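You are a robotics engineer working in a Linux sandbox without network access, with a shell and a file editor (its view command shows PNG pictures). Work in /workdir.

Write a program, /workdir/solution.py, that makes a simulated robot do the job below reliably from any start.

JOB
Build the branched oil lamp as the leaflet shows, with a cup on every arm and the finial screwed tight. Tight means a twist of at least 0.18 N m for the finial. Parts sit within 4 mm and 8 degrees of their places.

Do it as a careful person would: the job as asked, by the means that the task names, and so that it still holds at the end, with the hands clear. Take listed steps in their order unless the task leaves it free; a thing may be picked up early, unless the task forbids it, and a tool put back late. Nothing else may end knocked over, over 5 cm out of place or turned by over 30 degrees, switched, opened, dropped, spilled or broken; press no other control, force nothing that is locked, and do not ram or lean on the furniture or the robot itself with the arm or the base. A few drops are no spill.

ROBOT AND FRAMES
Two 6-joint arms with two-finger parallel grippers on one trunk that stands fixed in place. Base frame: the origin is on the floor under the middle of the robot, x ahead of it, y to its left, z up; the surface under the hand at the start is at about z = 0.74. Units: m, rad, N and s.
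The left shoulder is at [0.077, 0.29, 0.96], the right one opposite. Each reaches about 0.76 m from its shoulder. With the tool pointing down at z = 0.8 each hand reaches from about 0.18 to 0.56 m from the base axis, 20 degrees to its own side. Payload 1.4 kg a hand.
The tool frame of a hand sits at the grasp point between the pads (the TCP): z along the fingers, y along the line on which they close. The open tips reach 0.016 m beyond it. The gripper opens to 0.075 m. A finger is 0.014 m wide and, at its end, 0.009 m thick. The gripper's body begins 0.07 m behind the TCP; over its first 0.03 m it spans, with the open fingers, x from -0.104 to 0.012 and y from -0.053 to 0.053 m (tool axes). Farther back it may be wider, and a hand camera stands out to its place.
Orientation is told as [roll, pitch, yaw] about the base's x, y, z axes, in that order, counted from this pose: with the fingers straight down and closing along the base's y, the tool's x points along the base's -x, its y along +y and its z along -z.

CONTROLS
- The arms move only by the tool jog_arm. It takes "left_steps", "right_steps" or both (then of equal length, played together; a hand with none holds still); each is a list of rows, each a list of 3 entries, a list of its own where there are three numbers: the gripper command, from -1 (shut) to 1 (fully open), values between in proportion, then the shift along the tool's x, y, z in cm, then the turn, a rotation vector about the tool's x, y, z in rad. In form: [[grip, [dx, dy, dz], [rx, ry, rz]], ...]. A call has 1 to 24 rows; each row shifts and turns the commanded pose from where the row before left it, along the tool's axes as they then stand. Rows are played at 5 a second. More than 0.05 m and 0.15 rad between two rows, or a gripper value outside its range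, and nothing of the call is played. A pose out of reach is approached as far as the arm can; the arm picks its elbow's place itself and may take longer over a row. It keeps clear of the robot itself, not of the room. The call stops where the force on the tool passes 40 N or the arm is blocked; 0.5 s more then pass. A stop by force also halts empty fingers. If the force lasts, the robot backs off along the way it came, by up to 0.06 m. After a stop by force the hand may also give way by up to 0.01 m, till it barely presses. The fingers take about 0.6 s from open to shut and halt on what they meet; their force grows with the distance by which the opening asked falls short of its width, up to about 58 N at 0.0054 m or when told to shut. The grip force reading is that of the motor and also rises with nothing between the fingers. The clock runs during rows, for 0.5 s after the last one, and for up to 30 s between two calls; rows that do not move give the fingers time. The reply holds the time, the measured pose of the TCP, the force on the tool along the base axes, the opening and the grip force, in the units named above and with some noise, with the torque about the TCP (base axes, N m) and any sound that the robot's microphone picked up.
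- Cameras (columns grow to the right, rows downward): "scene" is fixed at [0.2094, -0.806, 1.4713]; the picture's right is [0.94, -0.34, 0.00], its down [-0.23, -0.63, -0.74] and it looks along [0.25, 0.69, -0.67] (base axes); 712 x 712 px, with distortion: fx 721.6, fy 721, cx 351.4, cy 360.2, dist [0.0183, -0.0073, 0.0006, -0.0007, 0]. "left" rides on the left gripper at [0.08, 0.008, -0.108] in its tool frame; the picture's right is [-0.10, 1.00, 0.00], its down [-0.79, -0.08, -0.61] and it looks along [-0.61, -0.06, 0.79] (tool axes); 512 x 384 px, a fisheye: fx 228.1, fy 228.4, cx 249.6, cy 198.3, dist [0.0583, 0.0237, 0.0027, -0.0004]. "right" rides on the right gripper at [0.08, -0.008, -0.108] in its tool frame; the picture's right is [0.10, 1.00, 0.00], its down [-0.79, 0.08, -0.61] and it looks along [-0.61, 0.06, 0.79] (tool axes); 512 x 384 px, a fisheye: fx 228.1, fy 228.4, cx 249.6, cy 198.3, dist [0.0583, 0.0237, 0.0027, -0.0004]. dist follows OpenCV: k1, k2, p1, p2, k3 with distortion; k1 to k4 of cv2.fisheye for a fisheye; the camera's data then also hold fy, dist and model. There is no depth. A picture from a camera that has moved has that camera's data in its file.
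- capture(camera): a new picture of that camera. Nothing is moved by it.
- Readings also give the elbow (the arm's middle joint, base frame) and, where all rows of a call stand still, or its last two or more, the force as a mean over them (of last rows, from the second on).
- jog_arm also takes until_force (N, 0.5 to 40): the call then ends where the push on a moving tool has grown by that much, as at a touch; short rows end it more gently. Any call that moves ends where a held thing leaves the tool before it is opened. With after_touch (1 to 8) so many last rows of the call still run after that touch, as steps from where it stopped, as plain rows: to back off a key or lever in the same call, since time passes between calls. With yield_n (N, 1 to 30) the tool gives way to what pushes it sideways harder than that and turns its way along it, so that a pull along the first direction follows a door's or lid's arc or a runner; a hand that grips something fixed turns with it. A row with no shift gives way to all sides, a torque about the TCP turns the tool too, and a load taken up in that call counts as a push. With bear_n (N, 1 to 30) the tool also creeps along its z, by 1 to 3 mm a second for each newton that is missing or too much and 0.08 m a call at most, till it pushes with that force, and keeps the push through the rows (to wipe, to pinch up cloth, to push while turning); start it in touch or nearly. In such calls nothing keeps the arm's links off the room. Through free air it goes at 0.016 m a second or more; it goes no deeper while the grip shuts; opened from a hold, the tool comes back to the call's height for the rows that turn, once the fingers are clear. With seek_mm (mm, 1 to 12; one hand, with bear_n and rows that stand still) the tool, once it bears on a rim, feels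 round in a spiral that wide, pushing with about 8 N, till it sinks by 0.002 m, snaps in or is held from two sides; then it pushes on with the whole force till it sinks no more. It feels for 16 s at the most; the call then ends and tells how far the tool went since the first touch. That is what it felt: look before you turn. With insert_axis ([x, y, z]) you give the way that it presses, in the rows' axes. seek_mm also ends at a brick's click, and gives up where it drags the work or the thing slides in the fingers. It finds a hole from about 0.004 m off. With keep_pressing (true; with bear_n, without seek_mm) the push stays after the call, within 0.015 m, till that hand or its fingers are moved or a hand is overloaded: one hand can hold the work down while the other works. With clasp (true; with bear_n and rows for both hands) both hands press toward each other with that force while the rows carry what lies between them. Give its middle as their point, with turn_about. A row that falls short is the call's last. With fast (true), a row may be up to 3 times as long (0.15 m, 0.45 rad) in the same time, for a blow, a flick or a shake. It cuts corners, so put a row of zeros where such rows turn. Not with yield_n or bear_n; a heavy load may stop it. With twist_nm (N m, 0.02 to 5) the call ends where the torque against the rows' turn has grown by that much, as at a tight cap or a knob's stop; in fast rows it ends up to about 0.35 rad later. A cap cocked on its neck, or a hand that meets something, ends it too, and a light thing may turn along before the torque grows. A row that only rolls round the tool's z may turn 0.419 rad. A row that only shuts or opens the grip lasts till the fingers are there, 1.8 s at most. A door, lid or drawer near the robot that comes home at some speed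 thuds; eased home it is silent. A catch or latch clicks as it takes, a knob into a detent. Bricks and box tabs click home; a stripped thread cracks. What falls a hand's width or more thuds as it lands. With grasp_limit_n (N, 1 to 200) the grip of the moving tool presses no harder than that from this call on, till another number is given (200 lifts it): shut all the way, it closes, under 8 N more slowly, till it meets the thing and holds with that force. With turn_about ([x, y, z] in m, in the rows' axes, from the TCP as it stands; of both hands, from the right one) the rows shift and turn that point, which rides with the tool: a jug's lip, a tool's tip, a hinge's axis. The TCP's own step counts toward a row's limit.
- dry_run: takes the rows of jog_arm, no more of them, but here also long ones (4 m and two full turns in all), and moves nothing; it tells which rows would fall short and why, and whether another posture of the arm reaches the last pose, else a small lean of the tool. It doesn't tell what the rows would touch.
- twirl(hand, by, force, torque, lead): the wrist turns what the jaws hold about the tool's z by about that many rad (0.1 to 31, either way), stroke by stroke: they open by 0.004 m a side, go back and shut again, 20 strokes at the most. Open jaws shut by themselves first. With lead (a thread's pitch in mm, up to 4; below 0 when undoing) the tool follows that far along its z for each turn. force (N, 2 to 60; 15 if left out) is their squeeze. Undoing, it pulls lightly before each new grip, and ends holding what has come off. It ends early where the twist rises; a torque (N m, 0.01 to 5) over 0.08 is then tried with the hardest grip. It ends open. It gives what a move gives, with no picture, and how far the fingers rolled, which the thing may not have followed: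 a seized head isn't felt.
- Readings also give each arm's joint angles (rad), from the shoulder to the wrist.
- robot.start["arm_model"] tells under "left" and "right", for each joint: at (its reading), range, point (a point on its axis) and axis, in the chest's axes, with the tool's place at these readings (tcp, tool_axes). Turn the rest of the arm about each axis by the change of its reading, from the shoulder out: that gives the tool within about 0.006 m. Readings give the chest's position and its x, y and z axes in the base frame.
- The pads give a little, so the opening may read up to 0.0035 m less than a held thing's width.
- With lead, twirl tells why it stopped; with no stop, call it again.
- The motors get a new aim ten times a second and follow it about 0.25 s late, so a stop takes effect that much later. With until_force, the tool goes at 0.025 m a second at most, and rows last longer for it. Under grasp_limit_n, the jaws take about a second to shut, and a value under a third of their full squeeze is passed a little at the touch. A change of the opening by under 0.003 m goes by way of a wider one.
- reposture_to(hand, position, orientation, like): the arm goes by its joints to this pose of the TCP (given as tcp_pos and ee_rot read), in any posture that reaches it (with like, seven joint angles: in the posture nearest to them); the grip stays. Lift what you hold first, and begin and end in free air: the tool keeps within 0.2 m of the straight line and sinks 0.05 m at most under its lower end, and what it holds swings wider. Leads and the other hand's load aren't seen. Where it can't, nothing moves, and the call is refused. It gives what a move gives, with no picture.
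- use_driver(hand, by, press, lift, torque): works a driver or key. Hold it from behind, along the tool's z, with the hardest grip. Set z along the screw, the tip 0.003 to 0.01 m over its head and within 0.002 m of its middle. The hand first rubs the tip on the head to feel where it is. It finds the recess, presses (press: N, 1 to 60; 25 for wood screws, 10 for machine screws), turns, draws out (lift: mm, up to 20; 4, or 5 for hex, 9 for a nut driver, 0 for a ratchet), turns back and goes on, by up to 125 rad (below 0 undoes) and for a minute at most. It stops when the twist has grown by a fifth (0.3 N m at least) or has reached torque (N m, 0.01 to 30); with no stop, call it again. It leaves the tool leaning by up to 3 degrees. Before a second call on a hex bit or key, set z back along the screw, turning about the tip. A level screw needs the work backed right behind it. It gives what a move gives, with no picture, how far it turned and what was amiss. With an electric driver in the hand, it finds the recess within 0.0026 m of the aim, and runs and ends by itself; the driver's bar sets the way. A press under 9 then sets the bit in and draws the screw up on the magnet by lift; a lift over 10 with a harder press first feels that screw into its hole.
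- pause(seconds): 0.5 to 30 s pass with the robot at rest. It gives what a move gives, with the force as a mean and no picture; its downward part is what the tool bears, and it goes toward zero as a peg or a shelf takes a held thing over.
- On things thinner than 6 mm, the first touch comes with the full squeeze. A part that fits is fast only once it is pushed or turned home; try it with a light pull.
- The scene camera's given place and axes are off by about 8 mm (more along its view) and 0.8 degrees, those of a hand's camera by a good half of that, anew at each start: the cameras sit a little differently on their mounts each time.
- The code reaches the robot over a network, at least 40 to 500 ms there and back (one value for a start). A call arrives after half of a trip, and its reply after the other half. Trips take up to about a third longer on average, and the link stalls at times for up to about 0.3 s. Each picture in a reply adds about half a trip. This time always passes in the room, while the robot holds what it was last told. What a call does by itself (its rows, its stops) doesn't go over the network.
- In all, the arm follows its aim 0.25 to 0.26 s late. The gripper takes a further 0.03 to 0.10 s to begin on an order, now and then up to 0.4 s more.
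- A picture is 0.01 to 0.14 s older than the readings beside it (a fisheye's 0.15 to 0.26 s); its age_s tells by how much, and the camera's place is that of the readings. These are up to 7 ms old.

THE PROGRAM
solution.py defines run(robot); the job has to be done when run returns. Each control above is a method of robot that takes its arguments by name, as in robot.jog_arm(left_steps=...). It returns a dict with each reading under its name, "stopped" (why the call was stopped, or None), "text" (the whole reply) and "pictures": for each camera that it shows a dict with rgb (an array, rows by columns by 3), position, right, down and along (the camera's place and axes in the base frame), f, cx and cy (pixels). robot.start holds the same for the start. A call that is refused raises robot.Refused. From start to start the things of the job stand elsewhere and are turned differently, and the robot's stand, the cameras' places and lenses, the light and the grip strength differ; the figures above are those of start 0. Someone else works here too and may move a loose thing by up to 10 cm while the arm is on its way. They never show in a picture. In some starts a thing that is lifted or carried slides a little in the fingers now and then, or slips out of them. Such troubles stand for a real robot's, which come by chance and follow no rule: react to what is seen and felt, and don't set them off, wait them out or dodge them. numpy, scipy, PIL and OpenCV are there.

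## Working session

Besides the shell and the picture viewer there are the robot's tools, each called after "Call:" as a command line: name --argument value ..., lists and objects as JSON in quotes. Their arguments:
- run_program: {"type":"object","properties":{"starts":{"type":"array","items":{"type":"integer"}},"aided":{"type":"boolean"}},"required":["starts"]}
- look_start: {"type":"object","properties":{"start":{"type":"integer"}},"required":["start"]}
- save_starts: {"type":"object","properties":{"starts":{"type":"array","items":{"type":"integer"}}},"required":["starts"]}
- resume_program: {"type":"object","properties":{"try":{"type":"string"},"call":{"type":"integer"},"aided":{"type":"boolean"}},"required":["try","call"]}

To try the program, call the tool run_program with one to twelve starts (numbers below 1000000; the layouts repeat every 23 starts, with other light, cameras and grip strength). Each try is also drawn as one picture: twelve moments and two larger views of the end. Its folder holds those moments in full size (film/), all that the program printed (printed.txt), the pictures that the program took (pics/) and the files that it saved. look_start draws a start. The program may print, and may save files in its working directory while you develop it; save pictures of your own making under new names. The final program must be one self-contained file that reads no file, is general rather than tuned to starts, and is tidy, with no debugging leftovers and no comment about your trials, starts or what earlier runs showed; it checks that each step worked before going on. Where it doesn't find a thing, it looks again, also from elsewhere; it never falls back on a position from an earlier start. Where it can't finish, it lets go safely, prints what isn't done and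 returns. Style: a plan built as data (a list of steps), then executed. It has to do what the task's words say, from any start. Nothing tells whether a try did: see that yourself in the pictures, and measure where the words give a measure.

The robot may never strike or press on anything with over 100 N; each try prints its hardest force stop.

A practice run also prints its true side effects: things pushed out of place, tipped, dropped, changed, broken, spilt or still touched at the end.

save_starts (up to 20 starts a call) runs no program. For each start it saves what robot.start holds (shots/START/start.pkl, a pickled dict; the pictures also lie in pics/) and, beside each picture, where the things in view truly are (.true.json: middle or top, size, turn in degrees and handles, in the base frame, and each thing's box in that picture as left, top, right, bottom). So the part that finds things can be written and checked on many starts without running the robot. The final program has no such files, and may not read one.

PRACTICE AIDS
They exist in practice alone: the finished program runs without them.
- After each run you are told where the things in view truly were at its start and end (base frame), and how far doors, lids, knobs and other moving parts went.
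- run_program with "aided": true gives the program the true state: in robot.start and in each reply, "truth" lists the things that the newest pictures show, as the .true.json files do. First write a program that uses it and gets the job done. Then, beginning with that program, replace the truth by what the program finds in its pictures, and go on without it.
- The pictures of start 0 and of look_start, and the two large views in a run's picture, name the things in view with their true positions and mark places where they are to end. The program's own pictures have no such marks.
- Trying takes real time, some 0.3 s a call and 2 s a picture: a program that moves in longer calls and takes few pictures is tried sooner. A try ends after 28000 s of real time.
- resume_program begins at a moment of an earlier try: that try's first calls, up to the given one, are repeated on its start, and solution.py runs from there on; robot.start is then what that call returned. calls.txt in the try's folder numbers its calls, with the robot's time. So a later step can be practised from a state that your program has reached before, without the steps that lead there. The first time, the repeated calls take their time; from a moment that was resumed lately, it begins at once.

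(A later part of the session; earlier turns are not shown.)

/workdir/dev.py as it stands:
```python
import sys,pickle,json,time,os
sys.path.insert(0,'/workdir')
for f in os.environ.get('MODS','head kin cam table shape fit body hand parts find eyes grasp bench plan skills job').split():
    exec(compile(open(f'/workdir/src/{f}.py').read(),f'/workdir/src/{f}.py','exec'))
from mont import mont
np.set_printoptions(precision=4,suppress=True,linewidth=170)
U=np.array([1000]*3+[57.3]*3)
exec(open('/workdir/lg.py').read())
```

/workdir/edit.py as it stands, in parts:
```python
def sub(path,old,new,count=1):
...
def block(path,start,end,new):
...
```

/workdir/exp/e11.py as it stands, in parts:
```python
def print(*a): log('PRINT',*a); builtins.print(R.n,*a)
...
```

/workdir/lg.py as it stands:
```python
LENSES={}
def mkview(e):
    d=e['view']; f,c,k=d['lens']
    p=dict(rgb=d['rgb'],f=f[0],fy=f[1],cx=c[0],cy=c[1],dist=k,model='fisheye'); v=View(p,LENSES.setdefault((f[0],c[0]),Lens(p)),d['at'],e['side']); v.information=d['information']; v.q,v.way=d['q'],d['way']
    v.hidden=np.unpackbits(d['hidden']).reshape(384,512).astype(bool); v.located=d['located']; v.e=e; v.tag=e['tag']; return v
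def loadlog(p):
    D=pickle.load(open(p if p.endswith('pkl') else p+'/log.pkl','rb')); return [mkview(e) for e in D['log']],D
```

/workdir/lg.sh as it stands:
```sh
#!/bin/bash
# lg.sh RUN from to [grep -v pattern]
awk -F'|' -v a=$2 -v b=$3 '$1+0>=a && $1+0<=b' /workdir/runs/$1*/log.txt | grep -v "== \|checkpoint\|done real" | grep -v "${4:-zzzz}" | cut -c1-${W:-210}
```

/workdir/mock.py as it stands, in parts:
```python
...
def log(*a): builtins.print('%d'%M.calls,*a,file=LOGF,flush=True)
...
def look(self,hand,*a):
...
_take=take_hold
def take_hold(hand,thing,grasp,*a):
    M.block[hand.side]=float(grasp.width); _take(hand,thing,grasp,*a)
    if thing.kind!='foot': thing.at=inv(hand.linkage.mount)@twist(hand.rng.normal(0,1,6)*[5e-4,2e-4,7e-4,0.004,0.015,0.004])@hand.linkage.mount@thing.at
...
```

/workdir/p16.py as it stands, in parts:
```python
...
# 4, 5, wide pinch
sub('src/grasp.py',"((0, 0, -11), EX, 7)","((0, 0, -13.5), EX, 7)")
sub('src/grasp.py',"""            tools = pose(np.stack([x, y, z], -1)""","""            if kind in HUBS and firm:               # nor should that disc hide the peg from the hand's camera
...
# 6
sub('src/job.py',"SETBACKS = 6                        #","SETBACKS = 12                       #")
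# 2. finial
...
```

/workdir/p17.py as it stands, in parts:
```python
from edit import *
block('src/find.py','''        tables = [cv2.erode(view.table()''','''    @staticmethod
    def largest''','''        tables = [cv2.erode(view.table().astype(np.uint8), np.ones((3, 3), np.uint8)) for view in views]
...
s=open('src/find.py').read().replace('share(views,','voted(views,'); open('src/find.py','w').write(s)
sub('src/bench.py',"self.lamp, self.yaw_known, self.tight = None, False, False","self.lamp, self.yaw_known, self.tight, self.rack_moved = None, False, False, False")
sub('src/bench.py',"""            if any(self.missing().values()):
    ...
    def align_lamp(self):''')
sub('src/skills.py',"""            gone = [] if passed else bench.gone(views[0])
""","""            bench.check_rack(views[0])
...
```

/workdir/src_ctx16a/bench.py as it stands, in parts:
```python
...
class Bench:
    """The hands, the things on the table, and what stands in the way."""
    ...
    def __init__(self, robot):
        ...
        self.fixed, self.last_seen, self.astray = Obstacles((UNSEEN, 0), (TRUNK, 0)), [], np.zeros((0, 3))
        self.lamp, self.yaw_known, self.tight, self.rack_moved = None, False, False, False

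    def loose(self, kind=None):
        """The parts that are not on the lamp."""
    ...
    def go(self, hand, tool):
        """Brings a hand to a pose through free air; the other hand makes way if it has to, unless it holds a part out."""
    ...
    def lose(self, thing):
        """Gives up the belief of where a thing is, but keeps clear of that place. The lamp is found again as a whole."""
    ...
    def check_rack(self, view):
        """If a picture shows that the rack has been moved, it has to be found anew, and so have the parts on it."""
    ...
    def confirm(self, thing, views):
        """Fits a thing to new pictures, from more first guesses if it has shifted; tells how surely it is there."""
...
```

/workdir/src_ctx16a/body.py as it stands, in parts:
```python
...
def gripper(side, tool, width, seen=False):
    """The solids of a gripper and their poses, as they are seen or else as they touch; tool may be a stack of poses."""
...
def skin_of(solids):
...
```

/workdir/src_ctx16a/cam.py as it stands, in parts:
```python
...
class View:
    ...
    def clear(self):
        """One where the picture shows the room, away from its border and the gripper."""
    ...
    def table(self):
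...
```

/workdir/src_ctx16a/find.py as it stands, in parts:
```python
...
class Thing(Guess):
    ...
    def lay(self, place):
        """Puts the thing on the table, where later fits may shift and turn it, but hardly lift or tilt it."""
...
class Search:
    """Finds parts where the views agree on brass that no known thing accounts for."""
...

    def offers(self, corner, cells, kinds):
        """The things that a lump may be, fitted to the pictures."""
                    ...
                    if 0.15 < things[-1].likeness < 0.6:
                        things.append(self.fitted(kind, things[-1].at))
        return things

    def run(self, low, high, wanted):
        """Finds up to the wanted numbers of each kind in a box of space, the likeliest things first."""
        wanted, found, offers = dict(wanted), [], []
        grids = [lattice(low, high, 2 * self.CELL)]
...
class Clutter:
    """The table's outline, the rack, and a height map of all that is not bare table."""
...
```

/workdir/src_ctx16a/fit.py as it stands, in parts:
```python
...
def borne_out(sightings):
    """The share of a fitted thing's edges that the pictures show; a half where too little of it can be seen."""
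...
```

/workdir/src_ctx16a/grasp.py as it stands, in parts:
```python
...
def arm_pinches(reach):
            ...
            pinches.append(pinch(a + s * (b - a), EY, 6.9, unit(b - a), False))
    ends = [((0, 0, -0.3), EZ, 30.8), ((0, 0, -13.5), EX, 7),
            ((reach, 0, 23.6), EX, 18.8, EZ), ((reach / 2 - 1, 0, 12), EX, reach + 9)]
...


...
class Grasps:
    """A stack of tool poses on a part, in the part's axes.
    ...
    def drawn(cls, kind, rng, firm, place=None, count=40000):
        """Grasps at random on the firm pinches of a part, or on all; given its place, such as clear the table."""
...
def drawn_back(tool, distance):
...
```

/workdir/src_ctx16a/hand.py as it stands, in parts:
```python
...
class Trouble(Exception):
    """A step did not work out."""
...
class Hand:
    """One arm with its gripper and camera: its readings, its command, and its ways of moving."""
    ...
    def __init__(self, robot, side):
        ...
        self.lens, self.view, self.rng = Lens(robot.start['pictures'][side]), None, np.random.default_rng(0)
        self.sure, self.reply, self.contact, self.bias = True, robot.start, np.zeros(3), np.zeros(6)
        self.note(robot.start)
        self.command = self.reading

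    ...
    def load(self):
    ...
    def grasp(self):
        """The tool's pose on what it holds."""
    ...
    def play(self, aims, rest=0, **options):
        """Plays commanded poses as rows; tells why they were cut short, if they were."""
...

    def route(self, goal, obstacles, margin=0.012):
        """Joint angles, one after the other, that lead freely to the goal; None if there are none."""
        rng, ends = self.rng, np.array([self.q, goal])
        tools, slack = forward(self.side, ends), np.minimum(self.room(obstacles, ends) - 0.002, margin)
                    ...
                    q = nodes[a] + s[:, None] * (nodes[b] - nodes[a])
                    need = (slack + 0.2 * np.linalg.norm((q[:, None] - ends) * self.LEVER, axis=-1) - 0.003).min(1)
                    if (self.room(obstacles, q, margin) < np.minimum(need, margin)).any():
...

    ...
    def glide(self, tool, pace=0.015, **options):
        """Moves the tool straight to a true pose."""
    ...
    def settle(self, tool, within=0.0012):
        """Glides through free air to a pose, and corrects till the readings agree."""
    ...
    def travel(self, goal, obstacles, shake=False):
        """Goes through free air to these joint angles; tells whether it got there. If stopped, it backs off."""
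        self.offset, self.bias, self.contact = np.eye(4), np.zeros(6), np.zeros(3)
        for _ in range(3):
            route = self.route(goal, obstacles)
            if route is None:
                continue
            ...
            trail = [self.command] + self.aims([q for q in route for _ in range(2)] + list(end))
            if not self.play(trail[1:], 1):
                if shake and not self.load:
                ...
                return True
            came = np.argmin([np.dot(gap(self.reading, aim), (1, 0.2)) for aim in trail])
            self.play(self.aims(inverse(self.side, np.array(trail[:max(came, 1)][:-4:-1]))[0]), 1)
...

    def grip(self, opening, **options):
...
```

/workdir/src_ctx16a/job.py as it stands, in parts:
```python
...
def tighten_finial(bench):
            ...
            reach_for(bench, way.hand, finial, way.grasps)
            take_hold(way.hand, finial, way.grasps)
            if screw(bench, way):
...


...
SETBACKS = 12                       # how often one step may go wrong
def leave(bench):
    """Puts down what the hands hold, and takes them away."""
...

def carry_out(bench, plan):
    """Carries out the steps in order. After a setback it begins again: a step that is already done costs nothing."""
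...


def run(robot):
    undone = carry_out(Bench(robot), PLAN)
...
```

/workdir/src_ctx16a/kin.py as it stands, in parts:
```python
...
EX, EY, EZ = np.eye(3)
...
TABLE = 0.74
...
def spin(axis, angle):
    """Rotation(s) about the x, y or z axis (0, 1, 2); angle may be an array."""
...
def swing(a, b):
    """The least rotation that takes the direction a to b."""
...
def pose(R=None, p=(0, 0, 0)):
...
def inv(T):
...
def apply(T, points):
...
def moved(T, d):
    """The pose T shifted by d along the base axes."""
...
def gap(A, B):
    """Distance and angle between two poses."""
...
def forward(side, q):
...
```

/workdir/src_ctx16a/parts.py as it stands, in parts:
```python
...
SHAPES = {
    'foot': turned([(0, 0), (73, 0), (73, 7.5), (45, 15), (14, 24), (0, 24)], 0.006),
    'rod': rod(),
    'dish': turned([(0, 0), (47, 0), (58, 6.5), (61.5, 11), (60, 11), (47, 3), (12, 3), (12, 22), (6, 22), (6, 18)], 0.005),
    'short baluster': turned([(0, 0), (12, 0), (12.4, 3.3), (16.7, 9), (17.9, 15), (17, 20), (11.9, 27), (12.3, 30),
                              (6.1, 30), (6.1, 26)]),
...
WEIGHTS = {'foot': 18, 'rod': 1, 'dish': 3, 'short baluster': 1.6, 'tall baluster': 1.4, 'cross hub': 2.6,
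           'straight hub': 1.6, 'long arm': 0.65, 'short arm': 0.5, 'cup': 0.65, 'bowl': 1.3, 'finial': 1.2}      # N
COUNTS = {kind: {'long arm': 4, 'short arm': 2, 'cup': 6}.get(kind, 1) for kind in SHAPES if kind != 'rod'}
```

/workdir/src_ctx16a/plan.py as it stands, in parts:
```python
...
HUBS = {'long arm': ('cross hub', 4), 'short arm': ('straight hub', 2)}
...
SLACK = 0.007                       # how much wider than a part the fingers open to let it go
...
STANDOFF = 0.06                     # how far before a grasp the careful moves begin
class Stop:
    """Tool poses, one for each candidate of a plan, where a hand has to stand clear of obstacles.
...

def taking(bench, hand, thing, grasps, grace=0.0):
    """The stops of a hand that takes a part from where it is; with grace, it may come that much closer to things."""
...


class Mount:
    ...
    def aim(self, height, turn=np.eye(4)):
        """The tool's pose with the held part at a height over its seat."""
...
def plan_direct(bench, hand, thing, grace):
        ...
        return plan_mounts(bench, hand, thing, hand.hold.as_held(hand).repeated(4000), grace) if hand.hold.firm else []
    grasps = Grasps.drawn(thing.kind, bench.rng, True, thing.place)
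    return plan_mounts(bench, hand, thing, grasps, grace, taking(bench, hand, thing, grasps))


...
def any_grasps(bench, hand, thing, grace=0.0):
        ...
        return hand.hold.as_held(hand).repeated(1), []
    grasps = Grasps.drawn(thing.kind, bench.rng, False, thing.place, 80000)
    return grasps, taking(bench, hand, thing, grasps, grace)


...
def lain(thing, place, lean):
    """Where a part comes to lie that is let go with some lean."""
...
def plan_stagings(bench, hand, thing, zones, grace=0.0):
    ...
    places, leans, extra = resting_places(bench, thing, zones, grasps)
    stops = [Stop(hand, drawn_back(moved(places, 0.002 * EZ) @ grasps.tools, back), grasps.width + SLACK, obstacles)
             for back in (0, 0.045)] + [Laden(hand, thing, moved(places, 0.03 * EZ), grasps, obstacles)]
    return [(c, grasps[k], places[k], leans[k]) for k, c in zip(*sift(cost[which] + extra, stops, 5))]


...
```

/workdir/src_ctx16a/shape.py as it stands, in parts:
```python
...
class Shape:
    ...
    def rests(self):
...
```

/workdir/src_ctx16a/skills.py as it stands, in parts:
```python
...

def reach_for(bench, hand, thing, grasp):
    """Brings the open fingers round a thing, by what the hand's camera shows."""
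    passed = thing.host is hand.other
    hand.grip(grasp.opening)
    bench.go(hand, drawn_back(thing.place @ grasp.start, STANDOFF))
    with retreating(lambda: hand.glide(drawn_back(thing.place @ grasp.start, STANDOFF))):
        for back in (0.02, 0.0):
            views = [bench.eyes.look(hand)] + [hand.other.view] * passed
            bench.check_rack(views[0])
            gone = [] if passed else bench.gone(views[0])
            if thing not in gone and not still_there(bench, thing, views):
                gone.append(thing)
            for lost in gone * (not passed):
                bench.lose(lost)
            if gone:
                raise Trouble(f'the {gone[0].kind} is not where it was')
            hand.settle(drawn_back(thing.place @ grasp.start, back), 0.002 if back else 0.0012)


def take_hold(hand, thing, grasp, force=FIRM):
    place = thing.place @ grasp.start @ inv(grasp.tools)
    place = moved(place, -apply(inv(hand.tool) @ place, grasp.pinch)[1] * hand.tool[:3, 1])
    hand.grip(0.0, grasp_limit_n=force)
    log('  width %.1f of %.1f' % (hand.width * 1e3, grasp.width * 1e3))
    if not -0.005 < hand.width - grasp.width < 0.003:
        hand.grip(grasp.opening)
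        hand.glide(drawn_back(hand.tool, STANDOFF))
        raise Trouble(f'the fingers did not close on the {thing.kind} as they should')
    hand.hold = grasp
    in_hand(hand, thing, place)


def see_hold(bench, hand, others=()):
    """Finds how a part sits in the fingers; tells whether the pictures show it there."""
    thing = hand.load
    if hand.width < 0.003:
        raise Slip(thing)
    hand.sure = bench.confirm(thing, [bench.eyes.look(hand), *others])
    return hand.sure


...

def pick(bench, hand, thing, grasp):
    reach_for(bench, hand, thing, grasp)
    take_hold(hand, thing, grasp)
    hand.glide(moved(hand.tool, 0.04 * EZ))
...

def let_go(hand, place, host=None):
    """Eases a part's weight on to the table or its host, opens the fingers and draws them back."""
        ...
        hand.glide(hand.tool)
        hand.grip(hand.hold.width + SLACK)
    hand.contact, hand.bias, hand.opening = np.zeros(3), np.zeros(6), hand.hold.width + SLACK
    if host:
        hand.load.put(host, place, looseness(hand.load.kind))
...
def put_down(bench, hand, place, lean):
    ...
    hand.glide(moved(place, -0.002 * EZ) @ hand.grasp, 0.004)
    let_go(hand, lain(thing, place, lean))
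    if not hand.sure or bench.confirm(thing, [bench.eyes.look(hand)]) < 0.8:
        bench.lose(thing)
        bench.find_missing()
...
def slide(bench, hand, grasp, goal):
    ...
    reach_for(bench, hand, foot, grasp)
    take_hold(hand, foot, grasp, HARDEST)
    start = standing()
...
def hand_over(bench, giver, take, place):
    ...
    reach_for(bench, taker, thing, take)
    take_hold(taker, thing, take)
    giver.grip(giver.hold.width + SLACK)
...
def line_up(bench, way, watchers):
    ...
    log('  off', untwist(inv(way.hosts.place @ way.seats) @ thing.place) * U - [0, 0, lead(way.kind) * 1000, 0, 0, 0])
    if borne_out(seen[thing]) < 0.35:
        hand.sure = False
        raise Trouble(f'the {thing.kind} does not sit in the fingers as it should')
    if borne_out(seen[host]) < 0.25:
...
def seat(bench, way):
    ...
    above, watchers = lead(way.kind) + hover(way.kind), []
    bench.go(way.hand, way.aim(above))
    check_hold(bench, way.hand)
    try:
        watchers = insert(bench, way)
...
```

```bash
cd /workdir && grep -n "take_hold\|travel\|route\|let_go" exp/dbg.py exp/full.py exp/e11.py | cut -c1-220; cat exp/full.py exp/e11.py; grep -h "travel" runs/029_start99/log.txt | head -5; ls runs | tail -30
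```

```text
STACK_ONLY=[]
def print(*a): log('PRINT',*a); builtins.print(R.n,*a)
def traced(name):
    f=globals()[name]
    def g(*a,**k):
        t=time.process_time()
        d=[x.side if isinstance(x,Hand) else '%s%s'%(x.kind,(x.middle*1e3).round()) if isinstance(x,Thing) else '%s %s pivot %.2f drop %.3f tilt %.0f'%(x.hand.side,x.kind,x.pivot,x.drop,np.degrees(np.arccos(-x.aim(0)[2,2] if x.hand.load else 1))) if isinstance(x,Mount) else 'grasp pinch %s z %s d %.1f'%((x.pinch*1e3).round(),x.tools[:3,2],x.depth*1e3) if isinstance(x,Grasps) else '' for x in a]
        if not name.startswith('plan'): log(' >',name,*[x for x in d if x])
        r=f(*a,**k)
        if name.startswith('plan'): log(' ',name,*[x for x in d if x],'cpu %.1f'%(time.process_time()-t),len(r) if isinstance(r,list) else r is not None)
        return r
    globals()[name]=g
for name in 'pick put_down slide hand_over seat plan_direct plan_pass plan_stagings plan_slides'.split(): traced(name)
_search=Bench.search
def search(self,views,low,high):
    old=list(self.things); _search(self,views,low,high)
    log(' search',len(views),'found',[(t.kind,(t.middle*1e3).round().tolist(),round(float(t.likeness),2)) for t in self.things if t not in old][:3],'missing',{k:v for k,v in self.missing().items() if v})
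Bench.search=search
import resource
def logged(bench,name,step):
    def g(*a):
        n=R.n; log('==',name)
        try: step(*a)
        except Trouble:
            if R.n>n and len(CK)<7: CK.append(1); checkpoint(str(R.n),(bench,))
            if START in STACK_ONLY and 'finial' in name and bench.mounted('bowl') and not bench.held() and R.n>n+60: raise RuntimeError('finial failed')
            raise
        if R.n>n:
            log('   done real %.0f cpu %.0f rss %d'%(time.time()-T0,time.process_time(),resource.getrusage(resource.RUSAGE_SELF).ru_maxrss//1024))
            if not CK and step is find_parts: CK.append(1); checkpoint('boot',(bench,))
        if time.time()-T0>LIMIT: raise RuntimeError('time is up')
    return g
CK=[]; LIMIT=5400
START=int(os.getcwd().split('start')[-1].split('/')[0]) if 'start' in os.getcwd() else -1
def main(robot):
    bench=Bench(robot); plan=PLAN
    log('cwd',os.getcwd())
    if START in STACK_ONLY: plan=[p for p in PLAN if 'arm' not in p[0] and 'cup' not in p[0]]
    if START in STACK_ONLY: global SETBACKS; SETBACKS=3
    undone=carry_out(bench,[(n,logged(bench,n,s),a) for n,s,a in plan])
    print('undone',undone[:1],len(undone))
_missing=Bench.find_missing; SWEEPS=[0]
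def find_missing(self):
    if any(self.missing().values()): SWEEPS[0]+=1
    if time.time()-T0>LIMIT: raise RuntimeError('time is up')
    _missing(self)
Bench.find_missing=find_missing
026_start32
026_start39
026_start40
026_start41
027_start46
027_start47
027_start48
027_start49
027_start58
027_start61
027_start63
027_start65
028_start69
028_start70
028_start71
028_start72
028_start81
028_start84
028_start86
028_start88
029_start100
029_start101
029_start108
029_start110
029_start96
029_start97
029_start98
029_start99
mock
tmp
```

```bash
cd /workdir && cat exp/dbg.py | cut -c1-260 | head -90; cat u18.py | cut -c1-250
```

```text
import pickle, time, io, os, sys, traceback, builtins
np.set_printoptions(precision=2,suppress=True,linewidth=170)
U=np.array([1000]*3+[57.3]*3)
class Counting:
    def __init__(s,robot,n=0): s._r,s.n,s.start,s.Refused,s.last=robot,n,robot.start,robot.Refused,robot.start; s.wait=0; s.t=0
    def __getattr__(s,name):
        f=getattr(s._r,name)
        def call(**k):
            t=time.time(); s.n+=1; s.last=f(**k); s.wait+=time.time()-t; s.t=s.last.get('t',s.t)
            if s.last.get('stopped'): log('   STOP',name,s.last['stopped'][:70])
            elif 'out of reach' in s.last.get('text',''): log('   SHORT',[l[:200] for l in s.last['text'].split('\n') if 'out of reach' in l])
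            snd=[l[:150] for l in s.last.get('text','').split('\n') if 'sound' in l or 'heard' in l or 'microphone' in l]
            if snd: log('   SOUND',snd)
            return s.last
        return call
R=None; LOGF=open('log.txt','w'); T0=time.time()
def log(*a): builtins.print('%d|%.0f'%(R.n,R.t),*a,file=LOGF,flush=True)
def statics():
    d={('shape',k):v for k,v in SHAPES.items()}; d['robot',]=R
    d.update({('class',k):v for k,v in globals().items() if isinstance(v,type) and v.__module__==Thing.__module__})
    return d
def checkpoint(name,obj):
    ids={id(v):k for k,v in statics().items()}
    class P(pickle.Pickler):
        def persistent_id(s,o): return ids.get(id(o))
    for h in obj[0].hands:
        h.reply=None
        if h.view:
            for k in ('clear','shades','brass','evidence'): h.view.__dict__.pop(k,None)
        h.lens.__dict__.pop('grid',None)
    import gzip
    with gzip.open(f'ck_{name}.pkl','wb',1) as f: P(f).dump((R.n,obj))
    log('checkpoint',name,'real %.0f wait %.0f cpu %.0f'%(time.time()-T0,R.wait,time.process_time()))
def restore(path):
    d=statics()
    class Un(pickle.Unpickler):
        def persistent_load(s,k): return d[k]
    import gzip
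    R.n,obj=Un(gzip.open(path,'rb')).load()
    for h in obj[0].hands:
        pass
    return obj
def overlay(s,px=256,half=None):
    T=s.relative(); c=apply(T,s.shape.middle); half=half or min(max(s.shape.radius*1.2,0.03),0.07)
    if s.shape is SHAPES['rod']: c,half=apply(T,np.array([0,0,0.19])),0.04
    if s.focus is not None: c,half=apply(T,s.focus),0.035
    z=unit(c); y=unit(EY-z*(z@EY)); x=np.cross(y,z)
    u,w=np.meshgrid(*[np.linspace(-half,half,px)]*2)
    im=cv2.remap(s.view.rgb,s.view.lens.project(c+u[...,None]*x+w[...,None]*y).astype(np.float32),None,cv2.INTER_CUBIC)
    if s.count:
        d=apply(T,s.shape.edges[s.index,0]); d=d*(np.linalg.norm(c)/(d@z))[:,None]
        for a,b in ((np.c_[d@x,d@y]+half)*(px-1)/2/half).round().astype(int):
            if 0<=a<px and 0<=b<px: im[b,a]=(0,255,0)
    return im
def snap(seen,tag=''):
    ims=[overlay(s) for S in seen.values() for s in S if s.count]
    if ims:
        im=np.hstack(ims[:6]).copy(); cv2.putText(im,f'{R.n} {tag}',(3,14),0,0.45,(0,255,255),1); os.makedirs('ov',exist_ok=True); cv2.imwrite(f'ov/{R.n:04d}{tag}.jpg',im[...,::-1])
_refit=Bench.refit
def refit(self,things,views,*a,**k):
    before={t:t.place for t in things}; seen=_refit(self,things,views,*a,**k)
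    log('  fit',' | '.join('%s %s l=%.2f s=%s'%(t.kind,(np.r_[t.middle-apply(before[t],t.shape.middle),rotvec(t.place[:3,:3]@before[t][:3,:3].T)]*U).round(1),likeness(S),','.join('%.2f/%d'%(s.support,s.count) for s in S)) for t,S in seen.items()),'loc',[int(v.
    snap(seen); return seen
Bench.refit=refit
def tool_pose(pitch=0,yaw=0,p=(0,0,0),roll=0):
    return pose(spin(2,np.radians(yaw))@spin(1,-np.radians(pitch))@spin(0,np.radians(roll))@DOWN,p)
def said(r): return [l for l in r['text'].split('\n') if not l.startswith(('left_','right_','chest','truth','t:'))]
MOVES=[]
_play=Hand.play
def play(self,aims,rest=0,**o):
    q0,c0=self.q,inverse(self.side,self.command)[0]; r=_play(self,aims,rest,**o)
    MOVES.append(dict(n=R.n,side=self.side,c0=c0,q0=q0,c=inverse(self.side,self.command)[0],q=self.q,rows=len(aims),rest=rest,o=o,stop=r,load=self.load and self.load.kind,F=self.force))
    if 'bear_n' in o: log('   bear',said(self.reply))
    return r
Hand.play=play
_settle=Hand.settle; _glide=Hand.glide; SET=[]
def settle(self,tool,*a,**k):
    SET[:]=[0]
    try: _settle(self,tool,*a,**k)
    finally: log('   settle',*SET[1:]); SET[:]=[]
def glide(self,tool,*a,**k):
    r=_glide(self,tool,*a,**k); e=((self.tool[:3,3]-tool[:3,3])*1e3).round(1)
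    if SET: SET.append(e)
    else: log('   glide',e,'F',self.force.round(0),'w %.1f'%(self.width*1e3))
    return r
Hand.settle,Hand.glide=settle,glide
VIEWS=[]; _look=Eyes.glance
def look(self,hand,*a):
exec(open('/workdir/dev.py').read())
run,*ranges=sys.argv[1:]
M=pickle.load(open(f'runs/{run}/moves.pkl','rb'))
np.set_printoptions(precision=1,suppress=True,linewidth=200)
print('limits',np.degrees(Q_LOW),np.degrees(Q_HIGH))
for m in M:
    if any(int(r.split('-')[0])<=m['n']<=int(r.split('-')[-1]) for r in ranges):
        T=forward(m['side'],m['q']); 
        print(m['n'],m['side'][0],'q',np.degrees(m['q']),'c-q',np.degrees(m['c']-m['q']),'tcp',T[:3,3]*1e3,'keep %.1f'%(KEEP_OUT.room(gripper(m['side'],T[None],0.02),0.2,-0.1)[0]*1e3),m['stop'] or '')
```

```bash
cd /workdir && export OMP_NUM_THREADS=1 && cat > u33.py <<'E'
exec(open('/workdir/dev.py').read())
import glob
for run in sorted(glob.glob('runs/029_*')):
    M=pickle.load(open(f'{run}/moves.pkl','rb')); E=[]
    for m in M:
        if m['rows']>5 and not m['stop'] and gap(forward(m['side'],m['c0']),forward(m['side'],m['c']))[0]>0.08:
            q=m['q']; rates=(forward(m['side'],q+1e-6*np.eye(6))-forward(m['side'],q))[:,:3,3]/1e-6
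            w=WEIGHTS.get(m['load'],0); goal=m['c']-rates@(w*EZ)/Hand.STIFFNESS
            E.append((gap(forward(m['side'],goal),forward(m['side'],q))[0]*1e3,m['n'],m['load']))
    E.sort(key=lambda e:-e[0]); print(run,len(E),np.percentile([e[0] for e in E],[50,90,99]).round(1),[(round(a),b,c) for a,b,c in E[:5]])
E
python3 u33.py; cat dev.py | head -20
```

```text
runs/029_start100 200 [2.8 5.8 9.7] [(48, 123, 'foot'), (19, 535, 'long arm'), (10, 560, None), (9, 625, None), (9, 591, None)]
runs/029_start101 91 [ 2.2  4.5 13.2] [(30, 83, 'foot'), (11, 105, 'dish'), (6, 610, None), (6, 609, None), (6, 614, None)]
runs/029_start108 128 [ 2.6  5.9 31.4] [(71, 157, 'foot'), (34, 74, None), (24, 56, None), (10, 345, None), (10, 281, None)]
runs/029_start110 98 [2.8 6.9 8.7] [(9, 625, None), (9, 368, None), (8, 759, None), (8, 409, None), (8, 531, None)]
runs/029_start96 148 [2.1 4.1 9.8] [(65, 122, 'foot'), (11, 143, 'dish'), (9, 228, None), (7, 560, None), (6, 230, None)]
runs/029_start97 160 [2.3 4.8 8. ] [(10, 343, None), (8, 174, None), (8, 297, None), (7, 71, None), (6, 759, None)]
runs/029_start98 158 [2.5 5.  9.1] [(72, 106, 'foot'), (10, 356, None), (9, 349, None), (8, 132, 'dish'), (7, 600, None)]
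runs/029_start99 161 [ 2.5  4.5 33.3] [(68, 66, 'foot'), (55, 64, 'foot'), (19, 539, 'long arm'), (10, 73, None), (10, 136, None)]
import sys,pickle,json,time,os
sys.path.insert(0,'/workdir')
for f in os.environ.get('MODS','head kin cam table shape fit body hand parts find eyes grasp bench plan skills job').split():
    exec(compile(open(f'/workdir/src/{f}.py').read(),f'/workdir/src/{f}.py','exec'))
from mont import mont
np.set_printoptions(precision=4,suppress=True,linewidth=170)
U=np.array([1000]*3+[57.3]*3)
exec(open('/workdir/lg.py').read())
```

```bash
cd /workdir && export OMP_NUM_THREADS=1 && python3 u18.py 029_start108 54-58 72-76; W=160 ./lg.sh 029_start108 52 78 "plan_" | head -50
```

```text
limits [-148.   -87.9    2.   -87.9    2.  -118. ] [173.  118.  175.   87.9 178.  118. ]
54 r q [25.4 43.5 74.5 21.4 91.7 12.6] c-q [-0.1 -0.5  0.1 -0.1 -0.3 -0.8] tcp [573.2 -51.5 879.1] keep 200.0 
56 r q [-1.3 42.5 90.5  6.2 60.4 52.3] c-q [-1.9  0.6  0.8 -1.   1.2 -3.8] tcp [ 592.3 -199.6  861.7] keep 200.0 
58 r q [-1.3 40.  94.6  4.7 63.9 57.3] c-q [-1.9 -1.   0.2 -0.5  0.8 -2.3] tcp [ 585.5 -205.8  860.5] keep 200.0 
73 l q [-49.9 -10.  100.   65.2  90.3   0.3] c-q [-0.2 -0.3  0.3  0.  -0.5 -0.4] tcp [ 239.6  514.6 1043.6] keep 124.1 
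74 r q [ 45.   28.3  96.3  34.5 116.5  38.1] c-q [ 0.7  2.8  1.2  0.6 -3.3 -0.9] tcp [400.6 -29.8 870.3] keep 96.8 
76 r q [ 41.4   1.3 133.6   8.8  95.4  14.5] c-q [-0.1 -0.3  0.3 -0.2 -0.1 -0.4] tcp [325.2 -71.9 874.2] keep 36.1 
61|148  search 5 found [] missing {'foot': 1}
72|178  search 5 found [] missing {'foot': 1}
```

```bash
cd /workdir && cat > p18.py <<'E'
from edit import *
# 1 peg pinch
sub('src/grasp.py','((0, 0, -13.5), EX, 7)','((0, 0, -11.5), EX, 7)')
# 2 touch the table
block('src/skills.py','def reach_for','def see_hold','''def reach_for(bench, hand, thing, grasp):
    """Brings the open fingers round a thing, by what the hand's camera shows. For a lying arm they touch the table."""
    passed = thing.host is hand.other
    hand.grip(grasp.opening)
    bench.go(hand, drawn_back(thing.place @ grasp.start, STANDOFF))
    with retreating(lambda: hand.glide(drawn_back(thing.place @ grasp.start, STANDOFF))):
        for back in (0.02, 0.0):
            views = [bench.eyes.look(hand)] + [hand.other.view] * passed
            bench.check_rack(views[0])
            gone = [] if passed else bench.gone(views[0])
            if thing not in gone and not still_there(bench, thing, views):
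                gone.append(thing)
            for lost in gone * (not passed):
                bench.lose(lost)
            if gone:
                raise Trouble(f'the {gone[0].kind} is not where it was')
            tool = drawn_back(thing.place @ grasp.start, back)
            clearance = skin_of(gripper(hand.side, tool, grasp.opening)[4:])[:, 2].min() - TABLE
            flat = thing.kind in HUBS and clearance < 0.005
            hand.settle(moved(tool, 0.002 * flat * EZ), 0.002 if back else 0.0012)
        if flat:
            hand.glide(moved(tool, -(clearance + 0.004) * EZ), shake=True)


def take_hold(bench, hand, thing, grasp, force=FIRM):
    """Shuts the fingers on a thing. If its width is not what it should be, the thing has to be looked for anew."""
    place = thing.place @ grasp.start @ inv(grasp.tools)
    place = moved(place, -apply(inv(hand.tool) @ place, grasp.pinch)[1] * hand.tool[:3, 1])
    hand.grip(0.0, grasp_limit_n=force)
    log('  width %.1f of %.1f' % (hand.width * 1e3, grasp.width * 1e3))
    if not -0.005 < hand.width - grasp.width < (0.003 if grasp.firm else 0.006):
        hand.grip(max(grasp.opening, hand.width + SLACK))
        hand.glide(drawn_back(hand.tool, STANDOFF))
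        if thing.host is None:
            bench.lose(thing)
        raise Trouble(f'the fingers did not close on the {thing.kind} as they should')
    hand.hold, hand.mishaps, grasp.width = grasp, 0, max(grasp.width, hand.width)
    in_hand(hand, thing, place)


''')
s=open('src/skills.py').read()
s=s.replace('    take_hold(hand, thing, grasp)','    take_hold(bench, hand, thing, grasp)').replace('take_hold(hand, foot,','take_hold(bench, hand, foot,').replace('take_hold(taker,','take_hold(bench, taker,')
open('src/skills.py','w').write(s)
sub('src/job.py','take_hold(way.hand,','take_hold(bench, way.hand,')
sub('src/plan.py','''    stops = [Stop(hand, drawn_back(moved(places, 0.002 * EZ) @ grasps.tools, back), grasps.width + SLACK, obstacles)
''','''    lift = 0.004 if thing.host else 0.002
    stops = [Stop(hand, drawn_back(moved(places, lift * EZ) @ grasps.tools, back), grasps.width + SLACK, obstacles)
''')
# 4 vary after a failure
sub('src/skills.py','''def pick(bench, hand, thing, grasp):
''','''def pick(bench, hand, thing, grasp):
    bench.latest = [(thing.kind, grasp.pinch)]
''')
sub('src/bench.py','''self.rack_moved = None, False, False, False
''','''self.rack_moved = None, False, False, False
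        self.latest, self.mishaps = [], []          # the newest pinch, and those after which a step went wrong
''')
sub('src/plan.py','''def taking(bench''','''def grasps_on(bench, thing, firm, count):
    """Grasps on a part where it lies. Those near a pinch that has led to a setback cost more."""
    grasps = Grasps.drawn(thing.kind, bench.rng, firm, thing.place, count)
    for kind, pinch in bench.mishaps:
        grasps.cost += 0.4 * (kind == thing.kind) * (np.linalg.norm(grasps.pinch - pinch, axis=1) < 0.008)
    return grasps


def taking(bench''')
sub('src/plan.py',"grasps = Grasps.drawn(thing.kind, bench.rng, True, thing.place)","grasps = grasps_on(bench, thing, True, 40000)")
sub('src/plan.py',"grasps = Grasps.drawn(thing.kind, bench.rng, False, thing.place, 80000)","grasps = grasps_on(bench, thing, False, 80000)")
block('src/job.py','def carry_out','def run(','''def take_note(bench, trouble):
    """Draws the lessons from a setback. A hold that has seen two of them is not trusted any more."""
    if isinstance(trouble, Slip):
        bench.lose(trouble.thing)
    bench.mishaps, bench.latest = bench.mishaps + bench.latest, []
    for hand in bench.hands:
        hand.mishaps += 1
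        hand.sure = hand.sure and hand.mishaps < 2


def carry_out(bench, plan):
    """Carries out the steps in order. After a setback it begins again: a step that is already done costs nothing."""
    setbacks, done, furthest = [0] * len(plan), 0, 0
    while done < len(plan):
        name, step, arguments = plan[done]
        try:
            step(bench, *arguments)
            done += 1
        except (Trouble, bench.eyes.robot.Refused) as trouble:
            print(f'{name}: {trouble}')
            take_note(bench, trouble)
            setbacks[done] += 1
            if setbacks[done] == SETBACKS:
                leave(bench)
                return [name for name, _, _ in plan[done:]]
            done = 0
        if done > furthest:
            furthest, bench.mishaps, bench.latest = done, [], []
    return []


''')
sub('src/hand.py',"""        self.sure, self.reply, self.contact, self.bias = True, robot.start, np.zeros(3), np.zeros(6)
""","""        self.sure, self.mishaps, self.reply, self.contact, self.bias = True, 0, robot.start, np.zeros(3), np.zeros(6)
""")
# 6 routes
sub('src/hand.py','''    def route(self, goal, obstacles, margin=0.012):
        """Joint angles, one after the other, that lead freely to the goal; None if there are none."""
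''','''    def route(self, goal, obstacles, slope=0.2, margin=0.012):
        """Joint angles, one after the other, that lead freely to the goal; None if there are none.

        From either end of the way, the room has to grow by this slope till there is the full margin."""
''')
sub('src/hand.py','need = (slack + 0.2 * np','need = (slack + slope * np')
sub('src/hand.py','If stopped, it backs off','If held up, it backs off')
sub('src/hand.py','''        for _ in range(3):
            route = self.route(goal, obstacles)
''','''        for slope in (0.5, 0.3, 0.2, 0.2):
            route = self.route(goal, obstacles, slope)
''')
sub('src/hand.py','if not self.play(trail[1:], 1):','if not self.play(trail[1:], 1) and gap(self.reading, forward(self.side, goal))[0] < 0.015:')
sub('src/hand.py','(1, 0.2)) for aim in trail])','(1, 0.2)) for aim in trail[:-len(end)]])')
# 7 put down
sub('src/skills.py','def let_go(hand, place, host=None):','def let_go(hand, place, host=None, slack=SLACK):')
sub('src/skills.py','''        hand.grip(hand.hold.width + SLACK)
    hand.contact, hand.bias, hand.opening = np.zeros(3), np.zeros(6), hand.hold.width + SLACK
''','''        hand.grip(hand.hold.width + slack)
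    hand.contact, hand.bias, hand.opening = np.zeros(3), np.zeros(6), min(hand.hold.width + slack, Hand.OPEN)
''')
sub('src/skills.py','''    let_go(hand, lain(thing, place, lean))
    if not hand.sure or bench.confirm(thing, [bench.eyes.look(hand)]) < 0.8:
''','''    let_go(hand, lain(thing, place, lean), slack=SLACK if seen else 3 * SLACK)
    if not seen or bench.confirm(thing, [bench.eyes.look(hand)]) < 0.8:
        hand.grip(hand.width + 3 * SLACK)           # in case it hangs between the fingers
''')
# 8 seat
sub('src/skills.py','''    bench.go(way.hand, way.aim(above))
    check_hold(bench, way.hand)
''','''    bench.go(way.hand, way.aim(above))
    see_hold(bench, way.hand)
''')
sub('src/skills.py','''    if borne_out(seen[thing]) < 0.35:
        hand.sure = False
''','''    hand.sure = borne_out(seen[thing]) >= 0.35
    if not hand.sure:
''')
sub('mock.py','''def take_hold(hand,thing,grasp,*a):
    M.block[hand.side]=float(grasp.width); _take(hand,thing,grasp,*a)''','''def take_hold(bench,hand,thing,grasp,*a):
    M.block[hand.side]=float(grasp.width); _take(bench,hand,thing,grasp,*a)''')
E
python3 p18.py && grep -n "take_hold" src/*.py && cat ck.py | cut -c1-200
```

```text
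src/job.py:139:            take_hold(bench, way.hand, finial, way.grasps)
src/skills.py:55:def take_hold(bench, hand, thing, grasp, force=FIRM):
src/skills.py:88:    take_hold(bench, hand, thing, grasp)
src/skills.py:155:    take_hold(bench, hand, foot, grasp, HARDEST)
src/skills.py:178:    take_hold(bench, taker, thing, take)
exec(open('/workdir/dev.py').read())
import glob
_cwd=os.getcwd(); os.makedirs('/workdir/runs/tmp',exist_ok=True); os.chdir('/workdir/runs/tmp')
exec(open('/workdir/exp/dbg.py').read()); LOGF=sys.stdout
class _R: n=0; t=0; wait=0
R=_R()
def load(run,name):
    d=statics()
    class Un(pickle.Unpickler):
        def persistent_load(s,k): return d[k]
    import gzip
    R.n,obj=Un(gzip.open(glob.glob(f'/workdir/runs/{run}*/ck_{name}.pkl')[0],'rb')).load()
    b=obj[0]; C=b.clutter
    if not hasattr(C,'base'):
        C.base=b.hands[0].linkage.base(b.hands[0].linkage.numbers); b.astray=np.zeros((0,3)); b.fixed=Obstacles((C.points,0.001),(apply(C.base,TRUNK),0))
    C.__dict__.pop('screens',None); b.__dict__.setdefault('rack_moved',False)
    for h in b.hands:
        if h.view: h.view.__dict__.setdefault('roam',12)
    return obj
def draw(view,things,c,half=0.04,px=500,hide=False):
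    c=apply(inv(view.at),c); z=unit(c); y=unit(EY-z*(z@EY)); x=np.cross(y,z)
    u,w=np.meshgrid(*[np.linspace(-half,half,px)]*2)
    im=cv2.remap(view.rgb,view.lens.project(c+u[...,None]*x+w[...,None]*y).astype(np.float32),None,cv2.INTER_CUBIC)
    for (shape,at),col in zip(things,[(0,255,0),(0,255,255),(255,0,255),(255,255,255)]*9):
        T=inv(view.at)@at; eye=inv(T)[:3,3]; e=shape.edges
        facing=np.einsum('nki,ni->nk',e[:,2:],unit(eye-e[:,0])); k=(facing[:,0]*facing[:,1]<0)|(shape.sharp&(facing.min(1)>0.2))
        d=apply(T,e[k,0]); d=d*(np.linalg.norm(c)/(d@z))[:,None]
        for a,b in ((np.c_[d@x,d@y]+half)*(px-1)/2/half).round().astype(int):
            if 0<=a<px-1 and 0<=b<px-1: im[b:b+2,a:a+2]=col
    return im
def views_of(run,bench,lo,hi,locate=True):
    d=glob.glob(f'/workdir/runs/{run}*')[0]; out=[]
    for e in pickle.load(open(d+'/views.pkl','rb')):
        if lo<=e['n']<=hi:
            im=cv2.imread(f"{d}/views/{e['n']:04d}.png",-1); h=[h for h in bench.hands if h.side==e['side']][0]
            v=View({'rgb':im[...,2::-1].copy()},h.lens,e['at'],e['side']); v.hidden=im[...,3]<255; v.q=e['q']; v.n=e['n']; v.information=spread(2,0.4)
            if locate: bench.eyes.map.locate(v)
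            out.append(v)
    return out
```

```bash
cd /workdir && export OMP_NUM_THREADS=1 && cat > p19.py <<'E'
from edit import *
sub('src/find.py','''    def offers(self, corner, cells, kinds):''','''    def rolled(self, thing):
        """Fits of a round part that has been tipped about its middle, this way and that: its lump hardly tells how."""
        turns = [spin(2, yaw) @ spin(1, tilt) for tilt in np.radians((55, 80, 105, 130)) for yaw in np.arange(10) * np.pi / 5]
        fits = [self.fitted(thing.kind, pose(R, thing.middle - R @ thing.shape.middle)) for R in turns]
        return [self.fitted(thing.kind, each.at) for each in sorted(fits, key=lambda each: -each.likeness)[:3]]

    def offers(self, corner, cells, kinds):''')
sub('src/find.py','''                        things.append(self.fitted(kind, things[-1].at))
        return things
''','''                        things.append(self.fitted(kind, things[-1].at))
        best = max(things, key=lambda thing: thing.likeness, default=None)
        if best and 0.25 < best.likeness < 0.64 and best.shape.radius < 0.04 and 'arm' not in best.kind:
            things += self.rolled(best)
        return things
''')
E
python3 p19.py; python3 - <<'E'
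exec(open('/workdir/dev.py').read())
print({k:round(s.radius,3) for k,s in SHAPES.items()})
E
python3 u32.py 029_start110 197 198 209 "short baluster" 0.347 -0.302 | cut -c1-150
```

```text
{'foot': np.float64(0.074), 'rod': np.float64(0.097), 'dish': np.float64(0.062), 'short baluster': np.float64(0.019), 'tall baluster': np.float64(0.033), 'cross hub': np.float64(0.032), 'straight hub': np.float64(0.032), 'long arm': np.float64(0.054), 'short arm': np.float64(0.038), 'cup': np.float64(0.024), 'bowl': np.float64(0.032), 'finial': np.float64(0.024)}
[201, 203, 205, 207, 209] 1 [np.float64(180.0), np.float64(0.0), np.float64(115.0), np.float64(115.0), np.float64(115.0), np.float64(115.0), np.float6
  fit short baluster tilt 0 -> 0 [-0.  0.  1.] [ 363. -273.  755.] l 0.51
  fit short baluster tilt 0 -> 0 [-0.  0.  1.] [ 362. -273.  755.] l 0.52
  fit short baluster tilt 17 -> 0 [-0.  0.  1.] [ 363. -273.  755.] l 0.52
  fit short baluster tilt 0 -> 0 [-0.  0.  1.] [ 362. -273.  755.] l 0.53
  fit short baluster tilt 15 -> 0 [-0. -0.  1.] [ 363. -272.  755.] l 0.47
  fit short baluster tilt 0 -> 0 [-0.  0.  1.] [ 362. -273.  755.] l 0.53
  fit short baluster tilt 55 -> 53 [ 0.79 -0.12  0.6 ] [ 363. -273.  756.] l 0.49
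  fit short baluster tilt 55 -> 48 [0.58 0.47 0.67] [ 363. -273.  757.] l 0.35
  fit short baluster tilt 55 -> 49 [0.14 0.74 0.66] [ 363. -273.  756.] l 0.51
  fit short baluster tilt 55 -> 56 [-0.27  0.78  0.56] [ 363. -273.  756.] l 0.44
  fit short baluster tilt 55 -> 58 [-0.66  0.53  0.53] [ 364. -273.  755.] l 0.44
  fit short baluster tilt 55 -> 56 [-0.83 -0.04  0.56] [ 362. -273.  756.] l 0.41
  fit short baluster tilt 55 -> 68 [-0.78 -0.51  0.38] [ 363. -273.  756.] l 0.52
  fit short baluster tilt 55 -> 58 [-0.28 -0.81  0.52] [ 363. -273.  756.] l 0.41
  fit short baluster tilt 55 -> 55 [ 0.22 -0.79  0.58] [ 363. -273.  756.] l 0.39
  fit short baluster tilt 55 -> 53 [ 0.7  -0.37  0.61] [ 363. -273.  756.] l 0.44
  fit short baluster tilt 80 -> 76 [0.97 0.   0.24] [ 363. -273.  756.] l 0.35
  fit short baluster tilt 80 -> 89 [0.8  0.6  0.02] [ 363. -273.  756.] l 0.64
  fit short baluster tilt 80 -> 85 [0.34 0.94 0.08] [ 363. -273.  756.] l 0.37
  fit short baluster tilt 80 -> 80 [-0.32  0.93  0.18] [ 364. -273.  755.] l 0.37
  fit short baluster tilt 80 -> 79 [-0.79  0.58  0.18] [ 363. -272.  755.] l 0.31
  fit short baluster tilt 80 -> 79 [-0.98  0.02  0.19] [ 362. -273.  756.] l 0.36
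  fit short baluster tilt 80 -> 80 [-0.79 -0.59  0.17] [ 363. -273.  756.] l 0.74
  fit short baluster tilt 80 -> 80 [-0.36 -0.92  0.18] [ 363. -273.  756.] l 0.44
  fit short baluster tilt 80 -> 78 [ 0.27 -0.94  0.2 ] [ 364. -273.  755.] l 0.38
  fit short baluster tilt 80 -> 78 [ 0.82 -0.54  0.21] [ 362. -273.  755.] l 0.34
  fit short baluster tilt 105 -> 106 [ 0.96  0.05 -0.27] [ 363. -273.  756.] l 0.47
  fit short baluster tilt 105 -> 100 [ 0.8   0.58 -0.18] [ 363. -273.  756.] l 0.73
  fit short baluster tilt 105 -> 106 [ 0.31  0.91 -0.28] [ 363. -273.  755.] l 0.46
  fit short baluster tilt 105 -> 111 [-0.27  0.89 -0.36] [ 363. -272.  755.] l 0.42
  fit short baluster tilt 105 -> 107 [-0.82  0.49 -0.29] [ 362. -272.  755.] l 0.40
  fit short baluster tilt 105 -> 111 [-0.94  0.01 -0.35] [ 362. -273.  755.] l 0.36
  fit short baluster tilt 105 -> 109 [-0.77 -0.55 -0.32] [ 363. -273.  756.] l 0.45
  fit short baluster tilt 105 -> 114 [-0.29 -0.87 -0.41] [ 363. -273.  755.] l 0.44
  fit short baluster tilt 105 -> 106 [ 0.31 -0.91 -0.28] [ 364. -273.  755.] l 0.43
  fit short baluster tilt 105 -> 106 [ 0.79 -0.55 -0.28] [ 363. -273.  756.] l 0.44
  fit short baluster tilt 130 -> 128 [ 0.79  0.04 -0.61] [ 363. -273.  756.] l 0.45
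  fit short baluster tilt 130 -> 129 [ 0.64  0.43 -0.63] [ 362. -273.  756.] l 0.46
  fit short baluster tilt 130 -> 127 [ 0.28  0.75 -0.6 ] [ 363. -273.  756.] l 0.44
  fit short baluster tilt 130 -> 125 [-0.22  0.79 -0.58] [ 363. -273.  756.] l 0.43
  fit short baluster tilt 130 -> 129 [-0.7   0.34 -0.63] [ 363. -273.  756.] l 0.49
  fit short baluster tilt 130 -> 131 [-0.75  0.08 -0.65] [ 363. -273.  756.] l 0.51
  fit short baluster tilt 130 -> 138 [-0.52 -0.42 -0.74] [ 363. -273.  756.] l 0.44
  fit short baluster tilt 130 -> 133 [-0.13 -0.72 -0.68] [ 364. -273.  756.] l 0.55
  fit short baluster tilt 130 -> 130 [ 0.21 -0.73 -0.65] [ 363. -273.  756.] l 0.48
  fit short baluster tilt 130 -> 122 [ 0.67 -0.53 -0.53] [ 364. -274.  755.] l 0.50
  fit short baluster tilt 80 -> 80 [-0.79 -0.59  0.17] [ 363. -273.  756.] l 0.75
  fit short baluster tilt 100 -> 100 [ 0.8   0.58 -0.18] [ 363. -273.  756.] l 0.75
  fit short baluster tilt 89 -> 98 [ 0.78  0.61 -0.14] [ 363. -273.  756.] l 0.74
cpu 3.4 [('short baluster', np.float64(0.75), array([-0.79, -0.59,  0.17]))]
```

```bash
cd /workdir; cat mkbench.py | cut -c1-220; ls ds | head -8; cat mockall.sh
```

```text
exec(open('/workdir/dev.py').read())
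for n in sys.argv[1:]:
    V,D=loadlog(f'ds/{n}.pkl'); t0=time.time()
    C=Clutter(V); F=Search(V,[],C).run(Bench.LOW,Bench.HIGH,COUNTS)
    for f in F: C.erase(*f.solid)
    C.update()
    pickle.dump(dict(clutter={k:v for k,v in vars(C).items() if k not in('top','rack')},top=(vars(C.top[0]),C.top[1]),rack=[(vars(s),a) for s,a in C.rack],things=[(f.kind,f.at) for f in F]),open(f'ds/{n}_bench.pkl','wb')
    print(n,len(F),'%.0f'%(time.time()-t0),flush=True)
23.pkl
23_bench.pkl
23_clutter.pkl
23_found.pkl
24.pkl
24_bench.pkl
24_clutter.pkl
24_found.pkl
#!/bin/bash
cd /workdir; export OMP_NUM_THREADS=1; echo ${@:-$(seq 23 45)} | xargs -n1 -P2 python3 mock.py > v/mock.txt 2>&1; sort v/mock.txt
```

View /workdir/v/m.png

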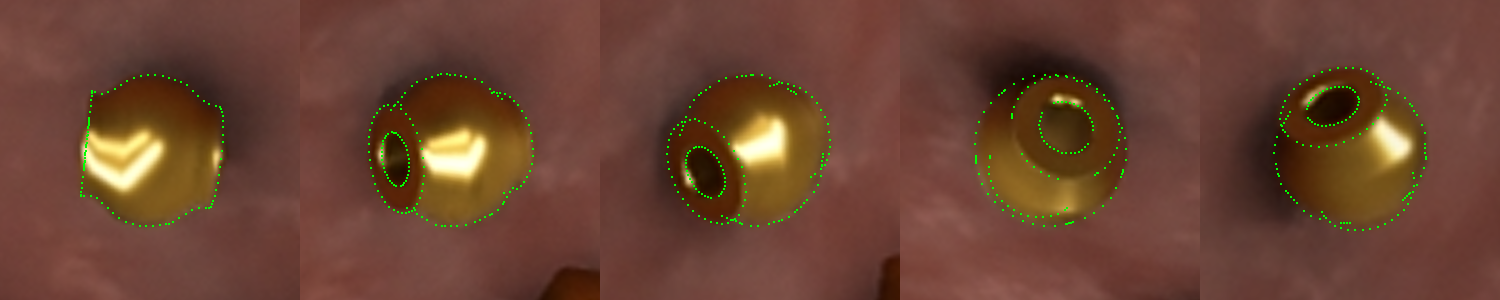

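```bash
cd /workdir && export OMP_NUM_THREADS=1 && cat > u34.py <<'E'
exec(open('/workdir/dev.py').read())
_r=Search.rolled; RL=[]
def rolled(s,t):
    r=_r(s,t); RL.append((t.kind,round(float(t.likeness),2),round(float(max(x.likeness for x in r)),2))); return r
Search.rolled=rolled
for n in sys.argv[1:]:
    V,D=loadlog(f'ds/{n}.pkl'); t0=time.time(); RL.clear()
    C=Clutter(V,np.eye(4)); F=Search(V,[],C).run(Bench.LOW,Bench.HIGH,COUNTS)
    print(n,len(F),'%.0f'%(time.time()-t0),'odd',[(f.kind,round(f.likeness,2)) for f in F if 'arm' not in f.kind and not f.standing],RL,flush=True)
E
seq 23 45 | xargs -n3 -P2 python3 u34.py 2>&1 | sort | cut -c1-220
```

```text
23 20 21 odd [] [('finial', 0.26, 0.28)]
24 20 18 odd [] []
25 20 19 odd [] []
26 20 19 odd [] []
27 20 16 odd [] []
28 20 20 odd [] []
29 20 21 odd [] []
30 20 15 odd [] []
31 20 17 odd [] []
32 20 24 odd [] []
33 20 21 odd [] []
34 20 19 odd [] []
35 20 25 odd [] []
36 20 24 odd [] []
37 20 24 odd [] []
38 20 25 odd [] [('finial', 0.26, 0.31)]
39 20 20 odd [] []
40 20 30 odd [] []
41 20 29 odd [] []
42 20 22 odd [] []
43 20 24 odd [] [('finial', 0.28, 0.35)]
44 20 29 odd [] [('cup', 0.32, 0.28)]
45 20 29 odd [] [('cup', 0.56, 0.44)]
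```

```bash
cd /workdir && export OMP_NUM_THREADS=1 && cat > mock2.py <<'E'
import sys
ARG=sys.argv[1:]; sys.argv=sys.argv[:1]
src=open('/workdir/mock.py').read().split("if __name__=='__main__':")
exec(src[0])
_survey=Bench.survey
def survey(self):
    _survey(self); rng=np.random.default_rng(N)
    for kind in ('short baluster','tall baluster','bowl','finial','cup','straight hub','cross hub'):
        t=self.loose(kind)[0]; rests=[d for d in t.shape.rests if d[2]>-0.9]; d=rests[rng.integers(len(rests))]
        R=spin(2,rng.uniform(0,6.28))@swing(d,-EZ); p=t.middle-R@t.shape.middle; p[2]=TABLE-(t.shape.skin@R[2]).min()
        t.lay(pose(R,p)); log('tumbled',kind,np.degrees(np.arccos(R[2,2])).round())
Bench.survey=survey
sys.argv+=ARG
exec("if True:"+src[1])
E
(timeout 560 python3 mock2.py 24 > v/m24.txt 2>&1 &) ; timeout 560 python3 mock.py 27; sleep 1; cat v/m24.txt
```

```text
27 all calls 653 rows 7413 pics 320 cpu 268 {'pick': 28, 'tight': 14, 'put_down': 9, 'slide': 1, 'hand_over': 6}
24 FAIL [mount cross hub 1 of 1] calls 116 rows 1186 pics 39 cpu 41 {'pick': 4, 'put_down': 2, 'tight': 2, 'slide': 1}
```

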